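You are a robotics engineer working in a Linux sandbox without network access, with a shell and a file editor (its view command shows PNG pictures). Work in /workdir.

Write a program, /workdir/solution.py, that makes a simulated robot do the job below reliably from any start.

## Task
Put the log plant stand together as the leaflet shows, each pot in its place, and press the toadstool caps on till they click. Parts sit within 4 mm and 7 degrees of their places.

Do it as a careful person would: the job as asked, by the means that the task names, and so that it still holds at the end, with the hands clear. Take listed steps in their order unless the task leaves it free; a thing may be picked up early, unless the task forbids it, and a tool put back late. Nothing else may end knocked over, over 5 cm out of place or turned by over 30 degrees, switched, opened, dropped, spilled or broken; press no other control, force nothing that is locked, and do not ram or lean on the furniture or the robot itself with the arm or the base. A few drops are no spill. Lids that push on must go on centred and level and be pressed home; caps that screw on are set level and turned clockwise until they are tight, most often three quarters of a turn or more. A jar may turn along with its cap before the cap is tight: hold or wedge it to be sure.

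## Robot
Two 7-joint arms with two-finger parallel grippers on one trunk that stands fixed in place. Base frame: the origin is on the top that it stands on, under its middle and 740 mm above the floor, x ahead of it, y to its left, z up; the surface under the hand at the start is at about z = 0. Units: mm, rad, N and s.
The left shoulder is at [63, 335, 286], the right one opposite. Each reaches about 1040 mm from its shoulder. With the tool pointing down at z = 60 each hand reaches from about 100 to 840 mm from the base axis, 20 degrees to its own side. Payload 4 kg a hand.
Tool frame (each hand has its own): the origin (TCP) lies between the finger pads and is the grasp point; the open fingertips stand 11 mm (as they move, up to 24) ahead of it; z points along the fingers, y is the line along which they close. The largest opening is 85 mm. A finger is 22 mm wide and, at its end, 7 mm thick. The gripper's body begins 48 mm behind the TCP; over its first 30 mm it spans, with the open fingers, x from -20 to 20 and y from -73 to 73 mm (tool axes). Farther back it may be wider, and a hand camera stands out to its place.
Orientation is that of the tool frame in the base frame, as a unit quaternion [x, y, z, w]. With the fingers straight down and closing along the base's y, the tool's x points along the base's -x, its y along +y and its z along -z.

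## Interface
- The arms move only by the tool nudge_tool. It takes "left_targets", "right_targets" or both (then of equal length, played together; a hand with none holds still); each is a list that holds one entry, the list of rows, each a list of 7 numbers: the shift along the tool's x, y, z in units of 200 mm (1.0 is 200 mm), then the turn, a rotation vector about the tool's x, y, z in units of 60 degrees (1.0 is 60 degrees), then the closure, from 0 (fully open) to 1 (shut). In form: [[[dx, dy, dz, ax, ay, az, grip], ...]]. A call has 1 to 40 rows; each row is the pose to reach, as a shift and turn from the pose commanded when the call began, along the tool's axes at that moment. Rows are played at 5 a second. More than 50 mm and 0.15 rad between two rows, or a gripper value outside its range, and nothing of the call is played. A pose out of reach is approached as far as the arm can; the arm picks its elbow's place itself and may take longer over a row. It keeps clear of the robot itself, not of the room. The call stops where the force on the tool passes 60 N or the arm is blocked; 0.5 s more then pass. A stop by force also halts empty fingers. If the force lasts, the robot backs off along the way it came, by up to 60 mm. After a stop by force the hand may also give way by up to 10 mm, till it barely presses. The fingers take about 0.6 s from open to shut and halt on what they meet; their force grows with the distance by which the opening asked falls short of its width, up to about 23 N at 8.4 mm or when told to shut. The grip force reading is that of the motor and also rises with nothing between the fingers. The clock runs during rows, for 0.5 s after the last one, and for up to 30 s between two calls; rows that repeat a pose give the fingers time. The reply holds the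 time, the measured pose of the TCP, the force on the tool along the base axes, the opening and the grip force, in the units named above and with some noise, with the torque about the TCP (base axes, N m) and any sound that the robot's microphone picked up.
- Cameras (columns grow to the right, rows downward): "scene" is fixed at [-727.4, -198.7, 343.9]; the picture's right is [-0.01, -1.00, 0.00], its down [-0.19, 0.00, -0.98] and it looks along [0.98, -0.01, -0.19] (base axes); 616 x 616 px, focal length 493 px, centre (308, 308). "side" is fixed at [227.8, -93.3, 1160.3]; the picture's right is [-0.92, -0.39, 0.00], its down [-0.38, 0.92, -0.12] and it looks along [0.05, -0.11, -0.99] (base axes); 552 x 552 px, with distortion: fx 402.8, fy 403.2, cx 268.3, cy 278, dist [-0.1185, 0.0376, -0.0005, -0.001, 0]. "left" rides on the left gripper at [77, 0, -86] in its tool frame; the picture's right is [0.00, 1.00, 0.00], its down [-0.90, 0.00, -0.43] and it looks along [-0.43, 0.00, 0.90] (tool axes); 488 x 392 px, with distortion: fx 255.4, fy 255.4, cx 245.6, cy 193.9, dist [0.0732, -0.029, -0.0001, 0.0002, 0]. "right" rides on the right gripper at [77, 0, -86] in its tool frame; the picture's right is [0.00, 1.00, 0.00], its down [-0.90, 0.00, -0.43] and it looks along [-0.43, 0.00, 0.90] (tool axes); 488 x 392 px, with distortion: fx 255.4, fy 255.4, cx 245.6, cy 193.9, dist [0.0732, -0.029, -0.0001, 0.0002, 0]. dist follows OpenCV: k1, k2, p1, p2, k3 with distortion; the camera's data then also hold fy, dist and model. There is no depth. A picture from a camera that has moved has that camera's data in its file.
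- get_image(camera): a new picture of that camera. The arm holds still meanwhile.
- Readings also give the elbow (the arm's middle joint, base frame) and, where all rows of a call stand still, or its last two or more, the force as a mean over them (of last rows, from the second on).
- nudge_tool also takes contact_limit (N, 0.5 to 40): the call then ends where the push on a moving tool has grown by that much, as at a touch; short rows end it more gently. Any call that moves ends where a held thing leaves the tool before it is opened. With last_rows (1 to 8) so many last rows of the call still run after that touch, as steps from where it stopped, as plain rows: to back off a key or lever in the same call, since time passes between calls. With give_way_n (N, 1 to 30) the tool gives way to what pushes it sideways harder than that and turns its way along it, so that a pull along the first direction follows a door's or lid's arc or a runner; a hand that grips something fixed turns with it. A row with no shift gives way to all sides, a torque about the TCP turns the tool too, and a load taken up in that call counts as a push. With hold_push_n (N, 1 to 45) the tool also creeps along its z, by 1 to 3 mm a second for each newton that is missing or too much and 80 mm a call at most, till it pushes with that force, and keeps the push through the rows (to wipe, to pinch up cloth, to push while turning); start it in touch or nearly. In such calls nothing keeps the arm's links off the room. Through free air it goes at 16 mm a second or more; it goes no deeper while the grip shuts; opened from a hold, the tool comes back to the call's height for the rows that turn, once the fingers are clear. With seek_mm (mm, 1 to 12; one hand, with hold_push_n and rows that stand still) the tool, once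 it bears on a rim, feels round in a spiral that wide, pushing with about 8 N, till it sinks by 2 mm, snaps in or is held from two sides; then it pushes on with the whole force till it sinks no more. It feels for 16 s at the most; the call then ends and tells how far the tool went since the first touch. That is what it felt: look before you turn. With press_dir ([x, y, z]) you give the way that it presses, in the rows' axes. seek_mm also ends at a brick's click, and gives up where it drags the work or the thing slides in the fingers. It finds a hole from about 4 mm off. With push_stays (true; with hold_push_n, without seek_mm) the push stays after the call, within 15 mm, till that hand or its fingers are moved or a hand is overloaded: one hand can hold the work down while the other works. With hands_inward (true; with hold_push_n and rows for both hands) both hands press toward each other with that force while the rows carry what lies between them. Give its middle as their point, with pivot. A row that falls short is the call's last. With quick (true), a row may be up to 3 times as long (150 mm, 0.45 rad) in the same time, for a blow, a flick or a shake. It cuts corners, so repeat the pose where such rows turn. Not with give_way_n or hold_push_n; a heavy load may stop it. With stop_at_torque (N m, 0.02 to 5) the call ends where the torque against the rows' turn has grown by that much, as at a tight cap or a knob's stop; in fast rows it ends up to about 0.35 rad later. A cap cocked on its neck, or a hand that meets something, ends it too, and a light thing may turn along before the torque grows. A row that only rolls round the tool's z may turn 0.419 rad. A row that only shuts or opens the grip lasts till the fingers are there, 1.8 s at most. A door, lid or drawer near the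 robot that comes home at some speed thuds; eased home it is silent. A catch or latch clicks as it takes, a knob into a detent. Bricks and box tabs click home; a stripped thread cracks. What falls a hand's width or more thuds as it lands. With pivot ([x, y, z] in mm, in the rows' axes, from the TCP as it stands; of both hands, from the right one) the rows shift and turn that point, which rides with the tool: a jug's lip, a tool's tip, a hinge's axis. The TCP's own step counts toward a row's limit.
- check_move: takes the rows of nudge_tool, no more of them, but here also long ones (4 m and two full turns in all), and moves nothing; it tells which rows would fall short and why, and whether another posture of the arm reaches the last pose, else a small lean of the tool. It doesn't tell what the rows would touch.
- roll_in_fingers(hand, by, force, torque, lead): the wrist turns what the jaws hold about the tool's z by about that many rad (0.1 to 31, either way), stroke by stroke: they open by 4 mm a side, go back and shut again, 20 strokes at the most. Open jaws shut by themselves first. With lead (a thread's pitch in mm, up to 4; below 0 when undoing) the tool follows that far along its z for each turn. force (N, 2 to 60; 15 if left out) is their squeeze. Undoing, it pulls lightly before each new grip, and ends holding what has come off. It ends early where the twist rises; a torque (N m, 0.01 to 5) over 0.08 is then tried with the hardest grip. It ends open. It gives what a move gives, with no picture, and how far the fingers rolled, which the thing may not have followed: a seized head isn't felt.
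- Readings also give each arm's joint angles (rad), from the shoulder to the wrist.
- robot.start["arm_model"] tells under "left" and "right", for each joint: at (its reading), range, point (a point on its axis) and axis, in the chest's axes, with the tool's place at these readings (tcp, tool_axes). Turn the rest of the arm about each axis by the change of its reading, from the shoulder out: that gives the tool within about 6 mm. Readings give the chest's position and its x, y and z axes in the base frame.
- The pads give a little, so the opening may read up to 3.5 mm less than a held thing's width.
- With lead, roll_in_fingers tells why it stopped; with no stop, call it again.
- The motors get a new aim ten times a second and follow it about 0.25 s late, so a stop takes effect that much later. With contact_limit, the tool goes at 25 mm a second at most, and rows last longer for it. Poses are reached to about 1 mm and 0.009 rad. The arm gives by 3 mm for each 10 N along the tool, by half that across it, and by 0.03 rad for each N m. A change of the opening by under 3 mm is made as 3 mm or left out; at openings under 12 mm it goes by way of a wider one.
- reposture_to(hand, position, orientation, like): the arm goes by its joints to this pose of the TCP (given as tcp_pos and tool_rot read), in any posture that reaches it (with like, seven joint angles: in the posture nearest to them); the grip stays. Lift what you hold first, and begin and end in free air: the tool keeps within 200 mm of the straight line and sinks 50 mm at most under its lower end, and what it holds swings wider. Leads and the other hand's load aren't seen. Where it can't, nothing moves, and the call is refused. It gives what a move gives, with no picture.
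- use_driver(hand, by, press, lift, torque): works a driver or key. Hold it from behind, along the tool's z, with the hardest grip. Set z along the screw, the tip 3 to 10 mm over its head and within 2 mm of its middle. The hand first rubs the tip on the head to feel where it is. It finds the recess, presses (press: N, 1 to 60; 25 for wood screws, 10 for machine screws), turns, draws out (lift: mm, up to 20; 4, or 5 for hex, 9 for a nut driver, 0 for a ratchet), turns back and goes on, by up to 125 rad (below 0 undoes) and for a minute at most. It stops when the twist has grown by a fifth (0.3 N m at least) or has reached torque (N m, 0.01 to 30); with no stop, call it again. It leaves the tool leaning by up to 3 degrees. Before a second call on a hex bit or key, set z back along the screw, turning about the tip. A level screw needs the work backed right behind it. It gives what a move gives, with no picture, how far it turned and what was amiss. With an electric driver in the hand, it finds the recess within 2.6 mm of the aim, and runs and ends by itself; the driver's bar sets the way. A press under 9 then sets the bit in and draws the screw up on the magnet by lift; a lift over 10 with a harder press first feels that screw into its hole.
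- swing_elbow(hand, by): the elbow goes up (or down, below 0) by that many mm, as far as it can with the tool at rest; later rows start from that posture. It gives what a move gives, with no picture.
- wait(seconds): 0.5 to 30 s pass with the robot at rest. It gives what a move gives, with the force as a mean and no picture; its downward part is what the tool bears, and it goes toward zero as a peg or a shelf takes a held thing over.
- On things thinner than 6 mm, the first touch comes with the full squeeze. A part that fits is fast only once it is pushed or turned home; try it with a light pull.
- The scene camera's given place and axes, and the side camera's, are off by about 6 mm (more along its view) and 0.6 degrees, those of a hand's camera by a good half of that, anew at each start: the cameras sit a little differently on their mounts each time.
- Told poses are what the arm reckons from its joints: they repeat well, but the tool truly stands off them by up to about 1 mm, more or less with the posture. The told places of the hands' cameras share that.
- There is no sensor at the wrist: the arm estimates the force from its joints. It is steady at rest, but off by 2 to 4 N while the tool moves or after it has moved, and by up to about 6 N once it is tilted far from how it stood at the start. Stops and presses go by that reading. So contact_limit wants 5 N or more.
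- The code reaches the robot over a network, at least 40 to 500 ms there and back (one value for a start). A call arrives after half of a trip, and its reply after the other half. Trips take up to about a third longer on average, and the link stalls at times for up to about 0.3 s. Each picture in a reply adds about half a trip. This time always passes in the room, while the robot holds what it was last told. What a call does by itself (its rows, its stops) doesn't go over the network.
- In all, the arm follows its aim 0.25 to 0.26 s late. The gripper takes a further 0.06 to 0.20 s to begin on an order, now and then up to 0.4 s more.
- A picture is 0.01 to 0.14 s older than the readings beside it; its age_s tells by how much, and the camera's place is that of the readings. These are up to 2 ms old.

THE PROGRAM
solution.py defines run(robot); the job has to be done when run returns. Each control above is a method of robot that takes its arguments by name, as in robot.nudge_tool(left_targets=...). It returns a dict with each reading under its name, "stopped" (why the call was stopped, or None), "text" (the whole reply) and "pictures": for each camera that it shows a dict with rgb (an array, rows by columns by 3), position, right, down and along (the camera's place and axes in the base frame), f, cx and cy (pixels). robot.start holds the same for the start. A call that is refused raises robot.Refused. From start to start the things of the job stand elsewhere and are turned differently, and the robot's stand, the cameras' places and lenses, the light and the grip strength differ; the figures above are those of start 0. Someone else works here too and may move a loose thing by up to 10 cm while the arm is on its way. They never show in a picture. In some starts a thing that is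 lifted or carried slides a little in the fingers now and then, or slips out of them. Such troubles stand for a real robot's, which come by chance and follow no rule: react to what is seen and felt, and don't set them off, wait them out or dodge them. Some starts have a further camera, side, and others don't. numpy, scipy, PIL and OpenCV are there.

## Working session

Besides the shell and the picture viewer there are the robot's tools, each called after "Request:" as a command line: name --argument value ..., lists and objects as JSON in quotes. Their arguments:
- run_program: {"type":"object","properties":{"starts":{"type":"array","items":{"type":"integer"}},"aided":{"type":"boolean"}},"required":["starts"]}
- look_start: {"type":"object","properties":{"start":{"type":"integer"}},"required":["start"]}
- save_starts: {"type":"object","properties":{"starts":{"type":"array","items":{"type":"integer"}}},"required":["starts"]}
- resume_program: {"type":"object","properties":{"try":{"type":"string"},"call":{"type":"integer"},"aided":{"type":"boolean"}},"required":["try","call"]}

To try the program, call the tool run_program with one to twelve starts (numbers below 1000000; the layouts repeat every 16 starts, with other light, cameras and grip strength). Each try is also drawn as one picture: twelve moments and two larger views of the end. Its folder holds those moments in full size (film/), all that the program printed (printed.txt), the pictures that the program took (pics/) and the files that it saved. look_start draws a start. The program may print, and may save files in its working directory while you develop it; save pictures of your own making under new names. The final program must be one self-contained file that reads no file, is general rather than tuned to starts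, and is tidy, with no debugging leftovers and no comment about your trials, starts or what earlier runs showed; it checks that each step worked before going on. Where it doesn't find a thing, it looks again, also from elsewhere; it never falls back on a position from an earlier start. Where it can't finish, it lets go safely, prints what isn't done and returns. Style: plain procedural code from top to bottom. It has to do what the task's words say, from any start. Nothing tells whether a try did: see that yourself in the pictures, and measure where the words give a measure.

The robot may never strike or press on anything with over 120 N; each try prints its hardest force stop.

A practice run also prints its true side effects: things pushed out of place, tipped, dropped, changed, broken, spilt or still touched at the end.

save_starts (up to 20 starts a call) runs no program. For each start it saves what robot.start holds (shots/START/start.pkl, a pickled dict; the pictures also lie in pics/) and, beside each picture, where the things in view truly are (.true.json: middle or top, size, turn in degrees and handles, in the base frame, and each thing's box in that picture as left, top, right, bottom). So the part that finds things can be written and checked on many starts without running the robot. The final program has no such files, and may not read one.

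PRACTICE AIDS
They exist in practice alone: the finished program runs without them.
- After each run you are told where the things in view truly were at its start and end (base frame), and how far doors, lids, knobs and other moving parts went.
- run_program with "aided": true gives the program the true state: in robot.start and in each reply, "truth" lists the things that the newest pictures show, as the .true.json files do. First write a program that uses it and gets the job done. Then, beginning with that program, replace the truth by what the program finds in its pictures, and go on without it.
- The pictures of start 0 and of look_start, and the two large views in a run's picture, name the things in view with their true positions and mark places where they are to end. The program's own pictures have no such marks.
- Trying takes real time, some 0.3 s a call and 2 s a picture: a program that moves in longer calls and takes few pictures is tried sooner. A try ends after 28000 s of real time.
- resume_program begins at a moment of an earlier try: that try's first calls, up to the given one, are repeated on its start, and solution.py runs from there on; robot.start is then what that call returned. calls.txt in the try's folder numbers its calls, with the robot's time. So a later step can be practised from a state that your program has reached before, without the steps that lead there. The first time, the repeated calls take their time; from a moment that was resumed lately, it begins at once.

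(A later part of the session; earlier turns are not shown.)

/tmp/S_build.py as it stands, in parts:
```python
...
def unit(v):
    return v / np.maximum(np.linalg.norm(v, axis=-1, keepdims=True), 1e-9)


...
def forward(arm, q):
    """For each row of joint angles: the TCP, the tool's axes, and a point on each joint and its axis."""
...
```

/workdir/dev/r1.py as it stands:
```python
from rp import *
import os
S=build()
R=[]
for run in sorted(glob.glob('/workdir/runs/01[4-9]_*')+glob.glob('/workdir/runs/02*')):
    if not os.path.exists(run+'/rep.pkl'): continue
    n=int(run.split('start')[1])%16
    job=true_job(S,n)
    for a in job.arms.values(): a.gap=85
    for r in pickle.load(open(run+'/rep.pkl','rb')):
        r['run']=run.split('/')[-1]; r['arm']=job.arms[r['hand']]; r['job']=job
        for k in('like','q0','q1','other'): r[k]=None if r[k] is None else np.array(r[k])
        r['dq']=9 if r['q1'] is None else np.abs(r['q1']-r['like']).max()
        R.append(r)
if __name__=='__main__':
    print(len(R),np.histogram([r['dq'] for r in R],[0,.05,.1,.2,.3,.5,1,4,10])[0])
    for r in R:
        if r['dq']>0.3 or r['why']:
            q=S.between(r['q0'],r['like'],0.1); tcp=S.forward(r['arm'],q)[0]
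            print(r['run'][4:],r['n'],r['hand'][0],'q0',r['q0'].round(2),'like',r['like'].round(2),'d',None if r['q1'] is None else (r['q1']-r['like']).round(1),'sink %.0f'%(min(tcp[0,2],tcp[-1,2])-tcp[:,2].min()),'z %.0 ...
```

View /workdir/view/v.png

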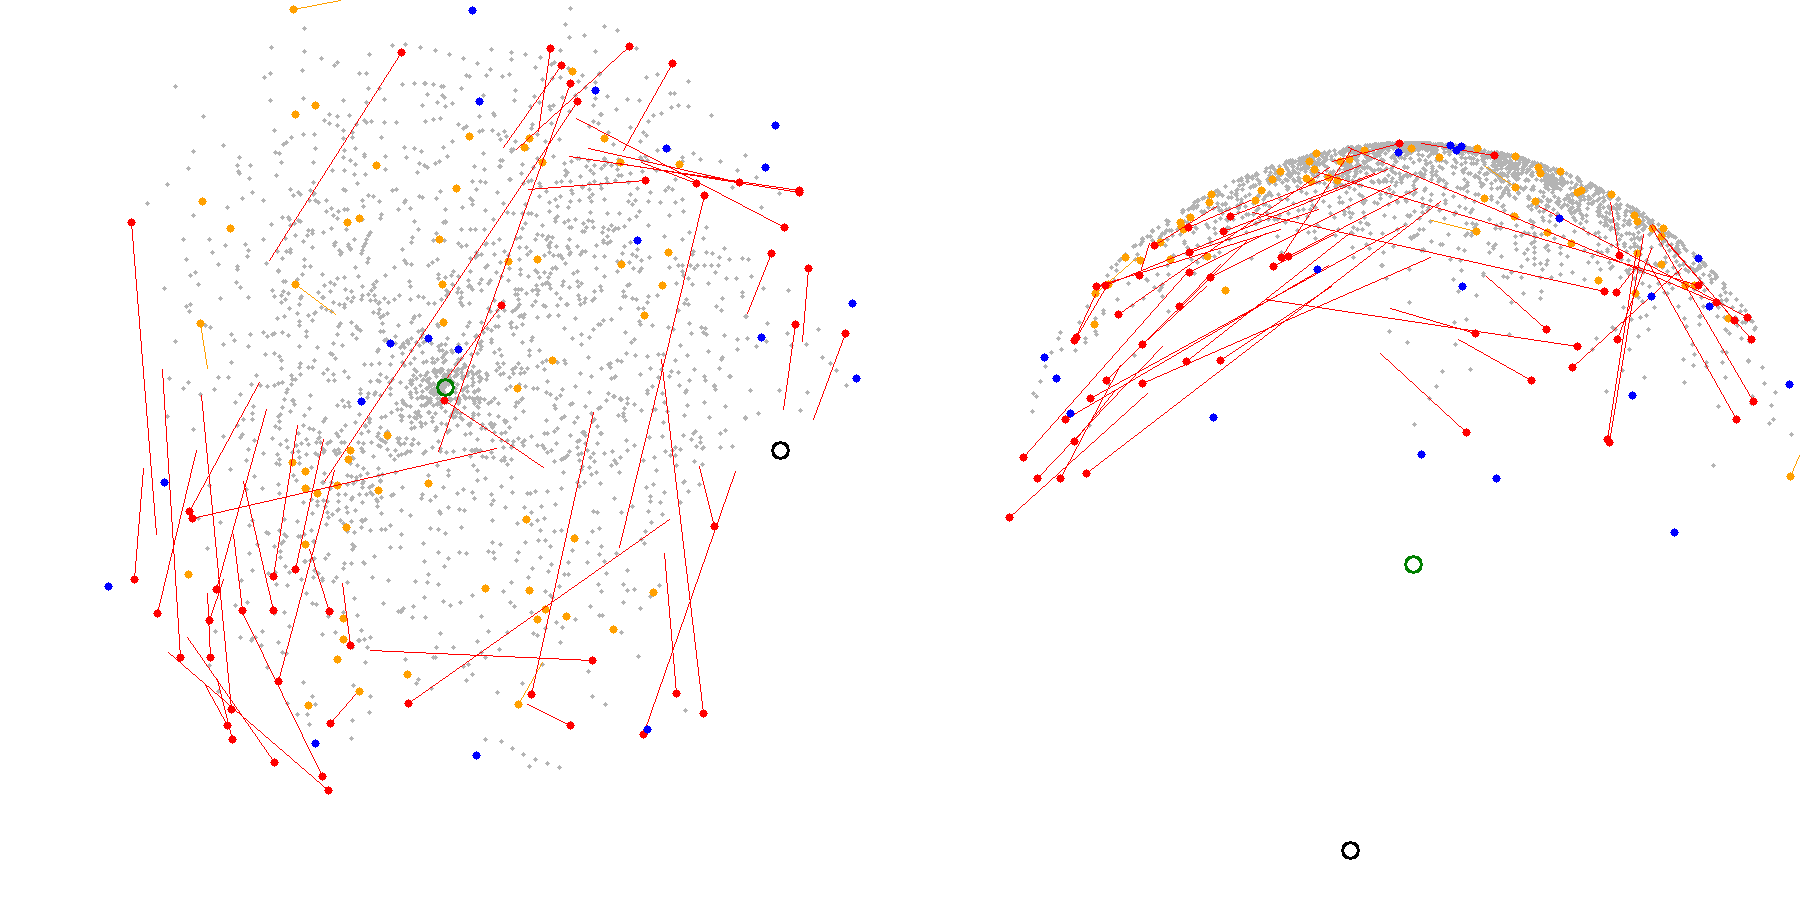

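```bash
cd /workdir/dev; cat > r3.py <<'E'
from r2 import *
def swiv(arm,q):
    P=S.forward(arm,q)[2][0]; line=S.unit(P[5]-P[1]); e=P[3]-P[1]; e=e-line*(e@line); up=S.unit(S.UP-line*line[2])
    return np.degrees(np.arctan2(e@np.cross(line,up),e@up)), e[2], np.degrees(np.arcsin(line[2])), P[3,2]-P[5,2],np.linalg.norm(e)
for r in R:
    r['sw']=swiv(r['arm'],r['like']); r['sw1']=None if r['q1'] is None else swiv(r['arm'],r['q1'])
if __name__=='__main__':
    sw=np.abs([r['sw'][0] for r in R]); de=np.array([r['del'] for r in R])
    for a in range(0,180,10):
        m=(sw>=a)&(sw<a+10); print(a,m.sum(),'dev>45',((de>45)&(de<999)&m).sum(),'refused',((de==999)&m).sum())
    ez=np.array([r['sw'][1] for r in R])
    for a in range(-100,120,10):
        m=(ez>=a)&(ez<a+10); print('ez',a,m.sum(),'dev>45',((de>45)&(de<999)&m).sum(),'refused',((de==999)&m).sum())
    for r in sorted(R,key=lambda r:abs(r['sw'][0])):
        if r['del']>45 and abs(r['sw'][0])<95: print(r['run'][4:],r['n'],r['hand'][0],np.round(r['sw']),'->',None if r['q1'] is None else np.round(r['sw1']),r['like'].round(2))
E
python r3.py
```

```text
0 567 dev>45 1 refused 3
10 360 dev>45 1 refused 0
20 309 dev>45 0 refused 1
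30 321 dev>45 1 refused 1
40 236 dev>45 0 refused 0
50 133 dev>45 1 refused 2
60 155 dev>45 0 refused 0
70 55 dev>45 5 refused 1
80 38 dev>45 6 refused 1
90 20 dev>45 3 refused 1
100 23 dev>45 3 refused 3
110 28 dev>45 8 refused 0
120 15 dev>45 5 refused 0
130 15 dev>45 5 refused 1
140 11 dev>45 6 refused 1
150 10 dev>45 4 refused 1
160 17 dev>45 3 refused 3
170 10 dev>45 3 refused 0
ez -100 4 dev>45 1 refused 1
ez -90 6 dev>45 4 refused 1
ez -80 8 dev>45 1 refused 1
ez -70 13 dev>45 3 refused 0
ez -60 9 dev>45 4 refused 0
ez -50 13 dev>45 4 refused 1
ez -40 21 dev>45 7 refused 0
ez -30 18 dev>45 2 refused 1
ez -20 19 dev>45 1 refused 3
ez -10 18 dev>45 1 refused 0
ez 0 27 dev>45 4 refused 0
ez 10 29 dev>45 1 refused 1
ez 20 27 dev>45 2 refused 0
ez 30 37 dev>45 1 refused 0
ez 40 34 dev>45 2 refused 0
ez 50 48 dev>45 1 refused 0
ez 60 68 dev>45 0 refused 0
ez 70 63 dev>45 1 refused 1
ez 80 65 dev>45 0 refused 0
ez 90 93 dev>45 0 refused 2
ez 100 110 dev>45 0 refused 0
ez 110 76 dev>45 0 refused 0
start15 159 r [ -0. 165.  51.  29. 261.] -> [ 27. 147.  51.  11. 261.] [-1.17 -0.01  1.58  1.66 -0.78  1.9   0.39]
start6 123 r [  3. 207.  49. 217. 314.] -> None [-0.08  0.13 -2.58  2.45 -2.27  1.32  1.65]
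start9 240 r [  5. 219.  45. 231. 314.] -> None [ 0.58  0.1  -2.06  2.45  1.76 -1.96 -1.86]
start2 214 l [ 10. 166.  55.  83. 298.] -> None [ 1.37 -0.21 -0.46  2.02 -0.1  -0.97 -1.19]
start2 126 r [ 18. 222.  42. 228. 314.] -> [  1. 233.  42. 238. 314.] [ 0.66  0.25 -1.58  2.42  1.01  1.93 -2.7 ]
start9 86 r [ -21.   80.   61. -148.  178.] -> None [ 2.06 -0.16 -1.88  1.02  0.79 -1.93 -0.12]
start9 291 r [-30. 224.  15. 183. 268.] -> None [ 0.13  0.75  0.82  1.73  0.86 -1.72  0.83]
start15 200 r [ 37. 164.  43.  70. 283.] -> [ 27. 184.  43.  90. 283.] [-0.91  0.48 -1.59  1.84  1.35  1.93 -2.08]
start10 134 r [ 54.  97.  56.   9. 296.] -> None [ 0.96  0.62 -2.16  1.99  1.78 -1.82 -0.73]
start15 224 r [-54. 162.  28. 143. 312.] -> None [ 1.22 -0.78 -1.54  2.27 -1.82 -1.68  1.04]
start9 120 l [-58.  80.  24. -28. 163.] -> [-28. 132.  24.  25. 164.] [ 1.2   0.99 -1.18  0.93  2.22 -1.56 -1.14]
start10 266 r [ 71.  93.  17.  66. 300.] -> None [ 0.09  1.14 -1.52  2.05 -1.29  1.2  -2.04]
start15 72 l [ 71.  52.  27. -66. 182.] -> [ 51. 101.  27. -16. 182.] [ 0.31 -0.99 -1.64  1.05 -2.68 -1.31  0.6 ]
start2 276 l [  74.   43.   49. -114.  237.] -> [-13. 151.  49.  -5. 237.] [ 1.08 -0.74 -1.14  1.44  0.23  0.6   0.15]
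start6 229 l [-75.  40.  60. -49. 297.] -> [-61.  71.  60. -17. 297.] [-1.12 -0.8   0.77  2.04  1.81 -1.54 -1.45]
start6 206 l [  77.   30.   55. -147.  227.] -> [  58.   69.   55. -109.  227.] [ 0.34 -0.7  -1.03  1.36  0.54  1.84 -2.15]
start10 51 l [-78.  42.  32. -68. 234.] -> [-46. 138.  31.  29. 233.] [-2.89 -1.02  1.41  1.44  2.02 -1.37  1.57]
start5 176 r [  81.    9.   77. -166.  258.] -> [  70.   20.   77. -155.  258.] [ 1.81 -0.67  0.39  1.63  2.83 -1.32 -1.26]
start15 49 l [  83.   11.   67. -190.  226.] -> [  65.   37.   67. -164.  226.] [ 0.47 -0.63 -0.7   1.36  1.34  1.05 -1.11]
start10 50 l [ -84.   20.   42. -102.  257.] -> [-52. 117.  42.  -5. 257.] [-2.84 -0.97  1.15  1.62  1.55 -1.33  1.53]
start15 136 l [  86.    6.   67. -195.  225.] -> [  44.   64.   67. -138.  225.] [ 0.73 -0.65 -0.68  1.35  0.79  1.49 -0.11]
start0 215 l [-86.  15.  37. -74. 277.] -> None [-0.1  -1.07  1.17  1.81  0.7  -0.69  0.19]
start10 49 l [ -88.    7.   54. -113.  277.] -> [ 11. 162.  53.  42. 277.] [-2.79 -0.91  0.88  1.81  1.07 -1.28  1.5 ]
start10 48 l [-88.   5.  65. -96. 294.] -> [ 17. 118.  65.  16. 294.] [-2.75 -0.86  0.61  1.99  0.59 -1.23  1.46]
```

```bash
cd /workdir/dev; cat > r4.py <<'E'
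from r3 import *
Q=np.array([r['like'] for r in R]); sw=np.abs([r['sw'][0] for r in R]); de=np.array([r['del'] for r in R]); dq=np.array([r['dq'] for r in R])
clean=np.array([i==0 or R[i-1]['dq']<0.35 or R[i-1]['q1'] is None for i in range(len(R))])
ok=(sw<68)&clean
def st(name,m): m=m&ok; print(name,m.sum(),'dev>25',((de>25)&(de<999)&m).sum(),'dev>45',((de>45)&(de<999)&m).sum(),'dq>.6',((dq>.6)&(dq<9)&m).sum(),'refused',((de==999)&m).sum())
st('all',ok)
for a,m in(('q3 small',abs(Q[:,2])<1.5),('q3 big',abs(Q[:,2])>=1.5)):
    for b,k in(('q6>0',Q[:,5]>0),('q6<0',Q[:,5]<=0)):
        for c,l in(('q5 small',abs(Q[:,4])<1.6),('q5 big',abs(Q[:,4])>=1.6)): st(a+' '+b+' '+c,m&k&l)
for a in np.arange(0,3.2,.4): st('q3 %.1f'%a,(abs(Q[:,2])>=a)&(abs(Q[:,2])<a+.4))
for r,o in zip(R,ok):
    if o and (r['dq']>0.6): print(r['run'][4:],r['n'],r['hand'][0],np.round(r['sw']),r['q0'],r['like'].round(2),r['q1'],r['tcp'].round())
d=np.array([r.get('dt',0) for r in R]); step=np.array([np.abs(r['like']-r['q0']).max() for r in R])
for a in np.arange(0,.8,.1): m=(step>a)&(step<a+.1)&(dq<.2); print(a.round(1),m.sum(),np.median(d[m]))
print('elbow dev pct',np.percentile(de[ok&(de<999)],[50,90,99,100]))
E
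python r4.py
```

```text
all 2063 dev>25 49 dev>45 4 dq>.6 1 refused 7
q3 small q6>0 q5 small 880 dev>25 3 dev>45 0 dq>.6 0 refused 0
q3 small q6>0 q5 big 31 dev>25 0 dev>45 0 dq>.6 0 refused 0
q3 small q6<0 q5 small 107 dev>25 2 dev>45 0 dq>.6 0 refused 2
q3 small q6<0 q5 big 371 dev>25 12 dev>45 1 dq>.6 0 refused 0
q3 big q6>0 q5 small 422 dev>25 22 dev>45 3 dq>.6 0 refused 0
q3 big q6>0 q5 big 8 dev>25 0 dev>45 0 dq>.6 0 refused 1
q3 big q6<0 q5 small 29 dev>25 1 dev>45 0 dq>.6 1 refused 1
q3 big q6<0 q5 big 215 dev>25 9 dev>45 0 dq>.6 0 refused 3
q3 0.0 378 dev>25 0 dev>45 0 dq>.6 0 refused 0
q3 0.4 331 dev>25 3 dev>45 0 dq>.6 0 refused 1
q3 0.8 395 dev>25 7 dev>45 1 dq>.6 0 refused 1
q3 1.2 366 dev>25 13 dev>45 3 dq>.6 0 refused 1
q3 1.6 317 dev>25 12 dev>45 0 dq>.6 0 refused 1
q3 2.0 187 dev>25 13 dev>45 0 dq>.6 1 refused 2
q3 2.4 78 dev>25 1 dev>45 0 dq>.6 0 refused 1
q3 2.8 11 dev>25 0 dev>45 0 dq>.6 0 refused 0
start10 134 r [ 54.  97.  56.   9. 296.] [ 0.8   0.16 -1.81  1.77  2.38 -1.73 -0.81] [ 0.96  0.62 -2.16  1.99  1.78 -1.82 -0.73] None [ -2. 459. 712.]
start10 224 l [-50. 105.  57.  38. 304.] [ 0.39  0.3  -2.05  1.88  1.78 -1.8  -1.22] [ 0.05  0.6  -2.22  2.11  1.28 -1.96 -1.26] [ 3.05 -0.57  0.81  2.14  1.22 -2.01 -1.28] [-13. 352. 810.]
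start15 224 r [-54. 162.  28. 143. 312.] [ 1.68 -0.37 -1.69  2.26 -2.17 -1.57  1.54] [ 1.22 -0.78 -1.54  2.27 -1.82 -1.68  1.04] None [-49. 207. 620.]
start2 214 l [ 10. 166.  55.  83. 298.] [ 1.62 -0.75 -0.67  2.13 -0.55 -0.79 -1.73] [ 1.37 -0.21 -0.46  2.02 -0.1  -0.97 -1.19] None [ -78. -106.  814.]
start6 123 r [  3. 207.  49. 217. 314.] [-0.02 -0.04 -2.42  2.05 -1.61  1.43  1.66] [-0.08  0.13 -2.58  2.45 -2.27  1.32  1.65] None [-369.  303.  587.]
start9 86 r [ -21.   80.   61. -148.  178.] [ 2.24 -0.37 -1.47  0.47  0.58 -1.9   0.21] [ 2.06 -0.16 -1.88  1.02  0.79 -1.93 -0.12] None [230. 626. 940.]
start9 240 r [  5. 219.  45. 231. 314.] [ 0.57 -0.17 -1.86  1.94  2.24 -1.82 -2.24] [ 0.58  0.1  -2.06  2.45  1.76 -1.96 -1.86] None [-126.  542.  550.]
start9 291 r [-30. 224.  15. 183. 268.] [ 0.39  0.67  0.93  1.55  1.47 -1.71  0.49] [ 0.13  0.75  0.82  1.73  0.86 -1.72  0.83] None [734. 306. 449.]
0.0 1 1.099999999999966
0.1 15 1.3000000000000114
0.2 20 1.549999999999983
0.3 128 2.0
0.4 380 2.200000000000017
0.5 755 2.5
0.6 845 2.7000000000000455
0.7 70 2.8000000000000114
elbow dev pct [  4.13  15.89  30.31 120.49]
```

```bash
cd /workdir; grep -A75 ">> fetch cap mid \[  63" runs/013_start22/printed.txt | grep -v repos | cut -c1-170 | head -32; grep -A200 ">> fetch cap mid \[ -61" runs/013_start22/printed.txt | grep -E "way|nudge|fit 3|SET" | cut -c1-170 | head -44; grep -A30 ">> fetch stalk" runs/013_start30/printed.txt | grep -E "way|fit |best|SET" | cut -c1-170
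```

```text
>> fetch cap mid [  63. -250.   10.] tilt 180 e0.91 c0.57 s3.0 err [ 0.6 -1.2  0. ] tilt 180 pic 66
  plan_grips 218 cpu 0.5
    311 nudge l 654.5 [233.5, -444.3, 134.0] F [2.5, 1.9, 1.7] gap 52.0 0.1    
  way 218 ('left', 'tilt', -45, 'cost', 39.5, 'lift', 90) cpu 0.4
  take tilt -45.0
    best moved [0.2 2.2 0. ] cap mid [  63. -248.   10.] tilt 180 e0.82 c0.40 s1.0 err [0.8 1.  0. ] tilt 180
    319 nudge l 669.6 [69.1, -237.9, 56.1] F [1.4, 1.5, 2.3] gap 52.0 0.1    
    best moved [0.5 0.2 0. ] cap mid [  63. -248.   10.] tilt 180 e0.87 c0.43 s0.7 err [1.3 1.1 0. ] tilt 180
    321 nudge l 672.2 [69.0, -237.0, 24.9] F [2.4, 1.8, 2.6] gap 52.0 0.0  {'contact_limit': 10}  
    best moved [0.5 1.9 0. ] cap mid [  64. -246.   10.] tilt 180 e0.80 c0.34 s0.5 err [1.7 3.1 0. ] tilt 180
    323 nudge l 673.7 [70.0, -235.3, 25.3] F [1.9, 0.8, 2.0] gap 52.0 0.0  {'contact_limit': 10}  
    324 nudge l 675.0 [70.0, -235.5, 25.3] F [2.0, 0.9, 2.1] gap 38.8 21.7    
    fit 2 moved [-0.8 -1.4  0. ] cap mid [  63. -247.   10.] tilt 180 e0.79 c0.35 s1.0 err [1.1 1.5 0. ] tilt 179
    326 nudge l 677.0 [70.6, -236.2, 115.9] F [0.9, 1.2, 0.7] gap 38.8 22.1    
>> set_down pic 70
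    fit 1 moved [0. 0. 0.] cap mid [  64. -248.  101.] tilt 180 e0.90 c0.50 s1.0 err [1.7 1.8 0.6] tilt 179
    fit 3 moved [-0.7 -1.2 -0. ] cap mid [  63. -249.  101.] tilt 179 e0.94 c0.49 s1.0 err [1.1 0.6 0.6] tilt 179
  way 0 None cpu 0.0
  way 0 None cpu 0.0
  way 237 ('left', 'tilt', 68, 'cost', 0.7, 'lift', 90) cpu 2.1
    336 nudge l 704.3 [-100.9, -178.4, 52.9] F [4.1, 0.9, 2.7] gap 38.8 21.8    
    337 nudge l 707.2 [-100.1, -177.9, 30.2] F [4.9, 1.0, 4.5] gap 38.8 21.3  {'contact_limit': 7}  STOP stopped in row 10 (left hand): contact
    338 nudge l 708.4 [-100.1, -177.8, 30.1] F [4.9, 0.7, 3.3] gap 52.0 0.0    
    339 nudge l 709.7 [-100.2, -177.2, 118.5] F [4.6, -0.5, 1.1] gap 52.0 0.0    
    best moved [ 25.5 -20.7   0. ] cap mid [ -61. -212.   10.] tilt 180 e0.78 c0.51 s1.0 err [1.1 1.7 0. ] tilt 180
  SIGHT changed cap mid [ -61. -212.   10.] tilt 180 err [1.1 1.7 0. ] tilt 180
  SET cap mid [ -61. -212.   10.] tilt 180 err [1.1 1.7 0. ] tilt 180
>> fetch stalk mid [207.  16.   9.] tilt 98 e0.52 c0.75 s2.8 err [-0.9  0.6 -0.6] tilt 96 pic 72
  plan_grips 160 cpu 0.2
    341 nudge l 712.5 [-100.5, -177.4, 117.8] F [4.6, -0.2, 1.1] gap 34.8 0.0    
    342 nudge r 715.6 [350.8, -574.4, 379.9] F [1.3, 1.4, 1.1] gap 35.6 0.0    
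  way 160 ('right', 'tilt', 0, 'cost', 19.7, 'lift', 90) cpu 1.9
    366 nudge l 757.9 [-100.5, -177.4, 117.8] F [4.6, -0.3, 0.9] gap 52.0 0.1    
  way 1202 ('left', 'tilt', -45, 'cost', 35.5, 'lift', 90) cpu 0.1
    373 nudge l 771.6 [-70.3, -205.2, 55.7] F [3.4, 0.3, 2.8] gap 52.0 0.0    
    375 nudge l 774.3 [-71.9, -204.3, 25.6] F [3.2, 0.1, 2.6] gap 52.0 0.0  {'contact_limit': 10}  
    377 nudge l 775.7 [-69.9, -204.9, 25.6] F [2.5, 0.1, 2.2] gap 52.0 0.1  {'contact_limit': 10}  
    378 nudge l 777.5 [-70.0, -204.8, 25.5] F [2.5, 0.1, 2.2] gap 38.8 21.8    
    380 nudge l 779.3 [-69.8, -204.6, 116.2] F [1.6, 0.5, 1.7] gap 38.8 21.7    
    fit 3 moved [-0.1  0.1  0.4] cap mid [ -61. -213.  101.] tilt 178 e0.93 c0.52 s1.0 err [ 1.  -0.1  0.1] tilt 179
  way 0 None cpu 0.0
  way 0 None cpu 0.0
  way 540 ('left', 'tilt', 68, 'cost', 0.7, 'lift', 90) cpu 0.0
    386 nudge l 792.8 [-161.1, -198.5, 51.1] F [3.8, 1.5, 2.1] gap 38.8 22.3    
    387 nudge l 795.5 [-161.5, -198.9, 26.4] F [4.6, 3.4, 8.3] gap 38.8 22.1  {'contact_limit': 7}  
    388 nudge l 797.1 [-161.6, -198.9, 26.4] F [4.0, 1.5, 3.1] gap 52.0 0.1    
    389 nudge l 798.5 [-160.8, -198.4, 116.3] F [4.1, 1.6, 1.8] gap 52.0 0.2    
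  SET cap mid [-136. -243.   10.] tilt 180 err [0.2 1.4 0. ] tilt 180
  way 2135 ('left', 'tilt', -45, 'cost', 35.5, 'lift', 90) cpu 0.1
    397 nudge l 813.8 [-143.4, -232.7, 56.1] F [3.6, 0.3, 2.0] gap 52.0 0.1    
    399 nudge l 816.5 [-143.4, -232.3, 25.3] F [4.3, -0.5, 3.6] gap 52.0 0.1  {'contact_limit': 10}  
    401 nudge l 818.8 [-143.2, -232.3, 25.6] F [4.3, -0.5, 3.8] gap 38.8 21.7    
    403 nudge l 820.8 [-142.7, -231.6, 115.0] F [3.0, 0.5, 1.0] gap 38.8 21.5    
    fit 3 moved [ 0.  -0.   0.2] cap mid [-136. -243.  100.] tilt 179 e0.98 c0.44 s1.0 err [0.1 0.9 0.6] tilt 180
  way 0 None cpu 0.0
  way 0 None cpu 0.0
  way 648 ('left', 'tilt', 68, 'cost', 0.7, 'lift', 90) cpu 0.1
    410 nudge l 835.0 [-100.3, -178.2, 52.7] F [3.3, 1.0, 1.6] gap 38.8 22.2    
    411 nudge l 838.0 [-100.3, -178.0, 28.0] F [3.6, 0.9, 5.3] gap 38.8 21.5  {'contact_limit': 7}  STOP stopped in row 10 (left hand): contact
    412 nudge l 839.1 [-100.3, -178.0, 27.9] F [3.6, 0.8, 4.5] gap 52.0 0.1    
    413 nudge l 840.5 [-100.4, -177.2, 117.5] F [3.7, 0.7, 1.2] gap 52.0 0.0    
  SET cap mid [ -94. -183.   10.] tilt 0 err [ 0.6 -0.4  0. ] tilt 0
    415 nudge r 843.3 [363.4, -700.8, 113.9] F [-0.2, -1.1, -3.9] gap 0.0 17.6    
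  way 100 ('right', 'tilt', -15, 'cost', -11.1, 'lift', 90) cpu 0.1
    420 nudge r 852.6 [374.4, -102.0, 73.6] F [0.6, 0.5, 1.2] gap 0.0 17.7    
    421 nudge r 855.2 [374.2, -102.0, 28.8] F [1.8, 0.2, 1.9] gap 0.0 18.0  {'contact_limit': 10}  
    422 nudge r 860.3 [318.4, -69.8, 28.7] F [0.7, -0.3, 1.0] gap 0.0 17.8  {'contact_limit': 8}  
    423 nudge r 861.5 [374.4, -102.5, 29.0] F [-0.9, -0.2, 0.5] gap 0.0 17.8    
    424 nudge r 863.0 [374.5, -101.8, 119.2] F [1.9, 0.3, 0.7] gap 0.0 17.7    
  way 146 ('right', 'tilt', 15, 'cost', 23.7, 'lift', 90) cpu 0.8
    best moved [-0.5  0.3 -0.1] stalk mid [-19.  96.   9.] tilt 95 e0.81 c0.80 s1.0 err [-0.9  0.9 -1.1] tilt 96
    best moved [-0.3  0.7 -0.5] stalk mid [-19.  97.   8.] tilt 96 e0.84 c0.63 s1.0 err [-1.2  1.6 -1.6] tilt 96
    best moved [-0.   0.  -0.3] stalk mid [-19.  97.   8.] tilt 97 e0.71 c0.29 s1.0 err [-1.3  1.6 -1.9] tilt 96
    fit 5 moved [-0.2  2.1  0. ] stalk mid [-18.  99.   8.] tilt 96 e0.67 c0.04 s1.0 err [-0.9  1.2 -2. ] tilt 93
    fit 1 moved [ 0.   0.  -0.2] stalk mid [-18.  99.  99.] tilt 96 e0.65 c0.02 s1.0 err [-1.2  0.8 -2.3] tilt 93
    fit 3 moved [-0.   0.  -0.3] stalk mid [-18.  99.  99.] tilt 93 e0.67 c0.02 s1.0 err [-1.3  0.8 -2.3] tilt 93
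  way 0 None cpu 0.0
  way 0 None cpu 0.0
```

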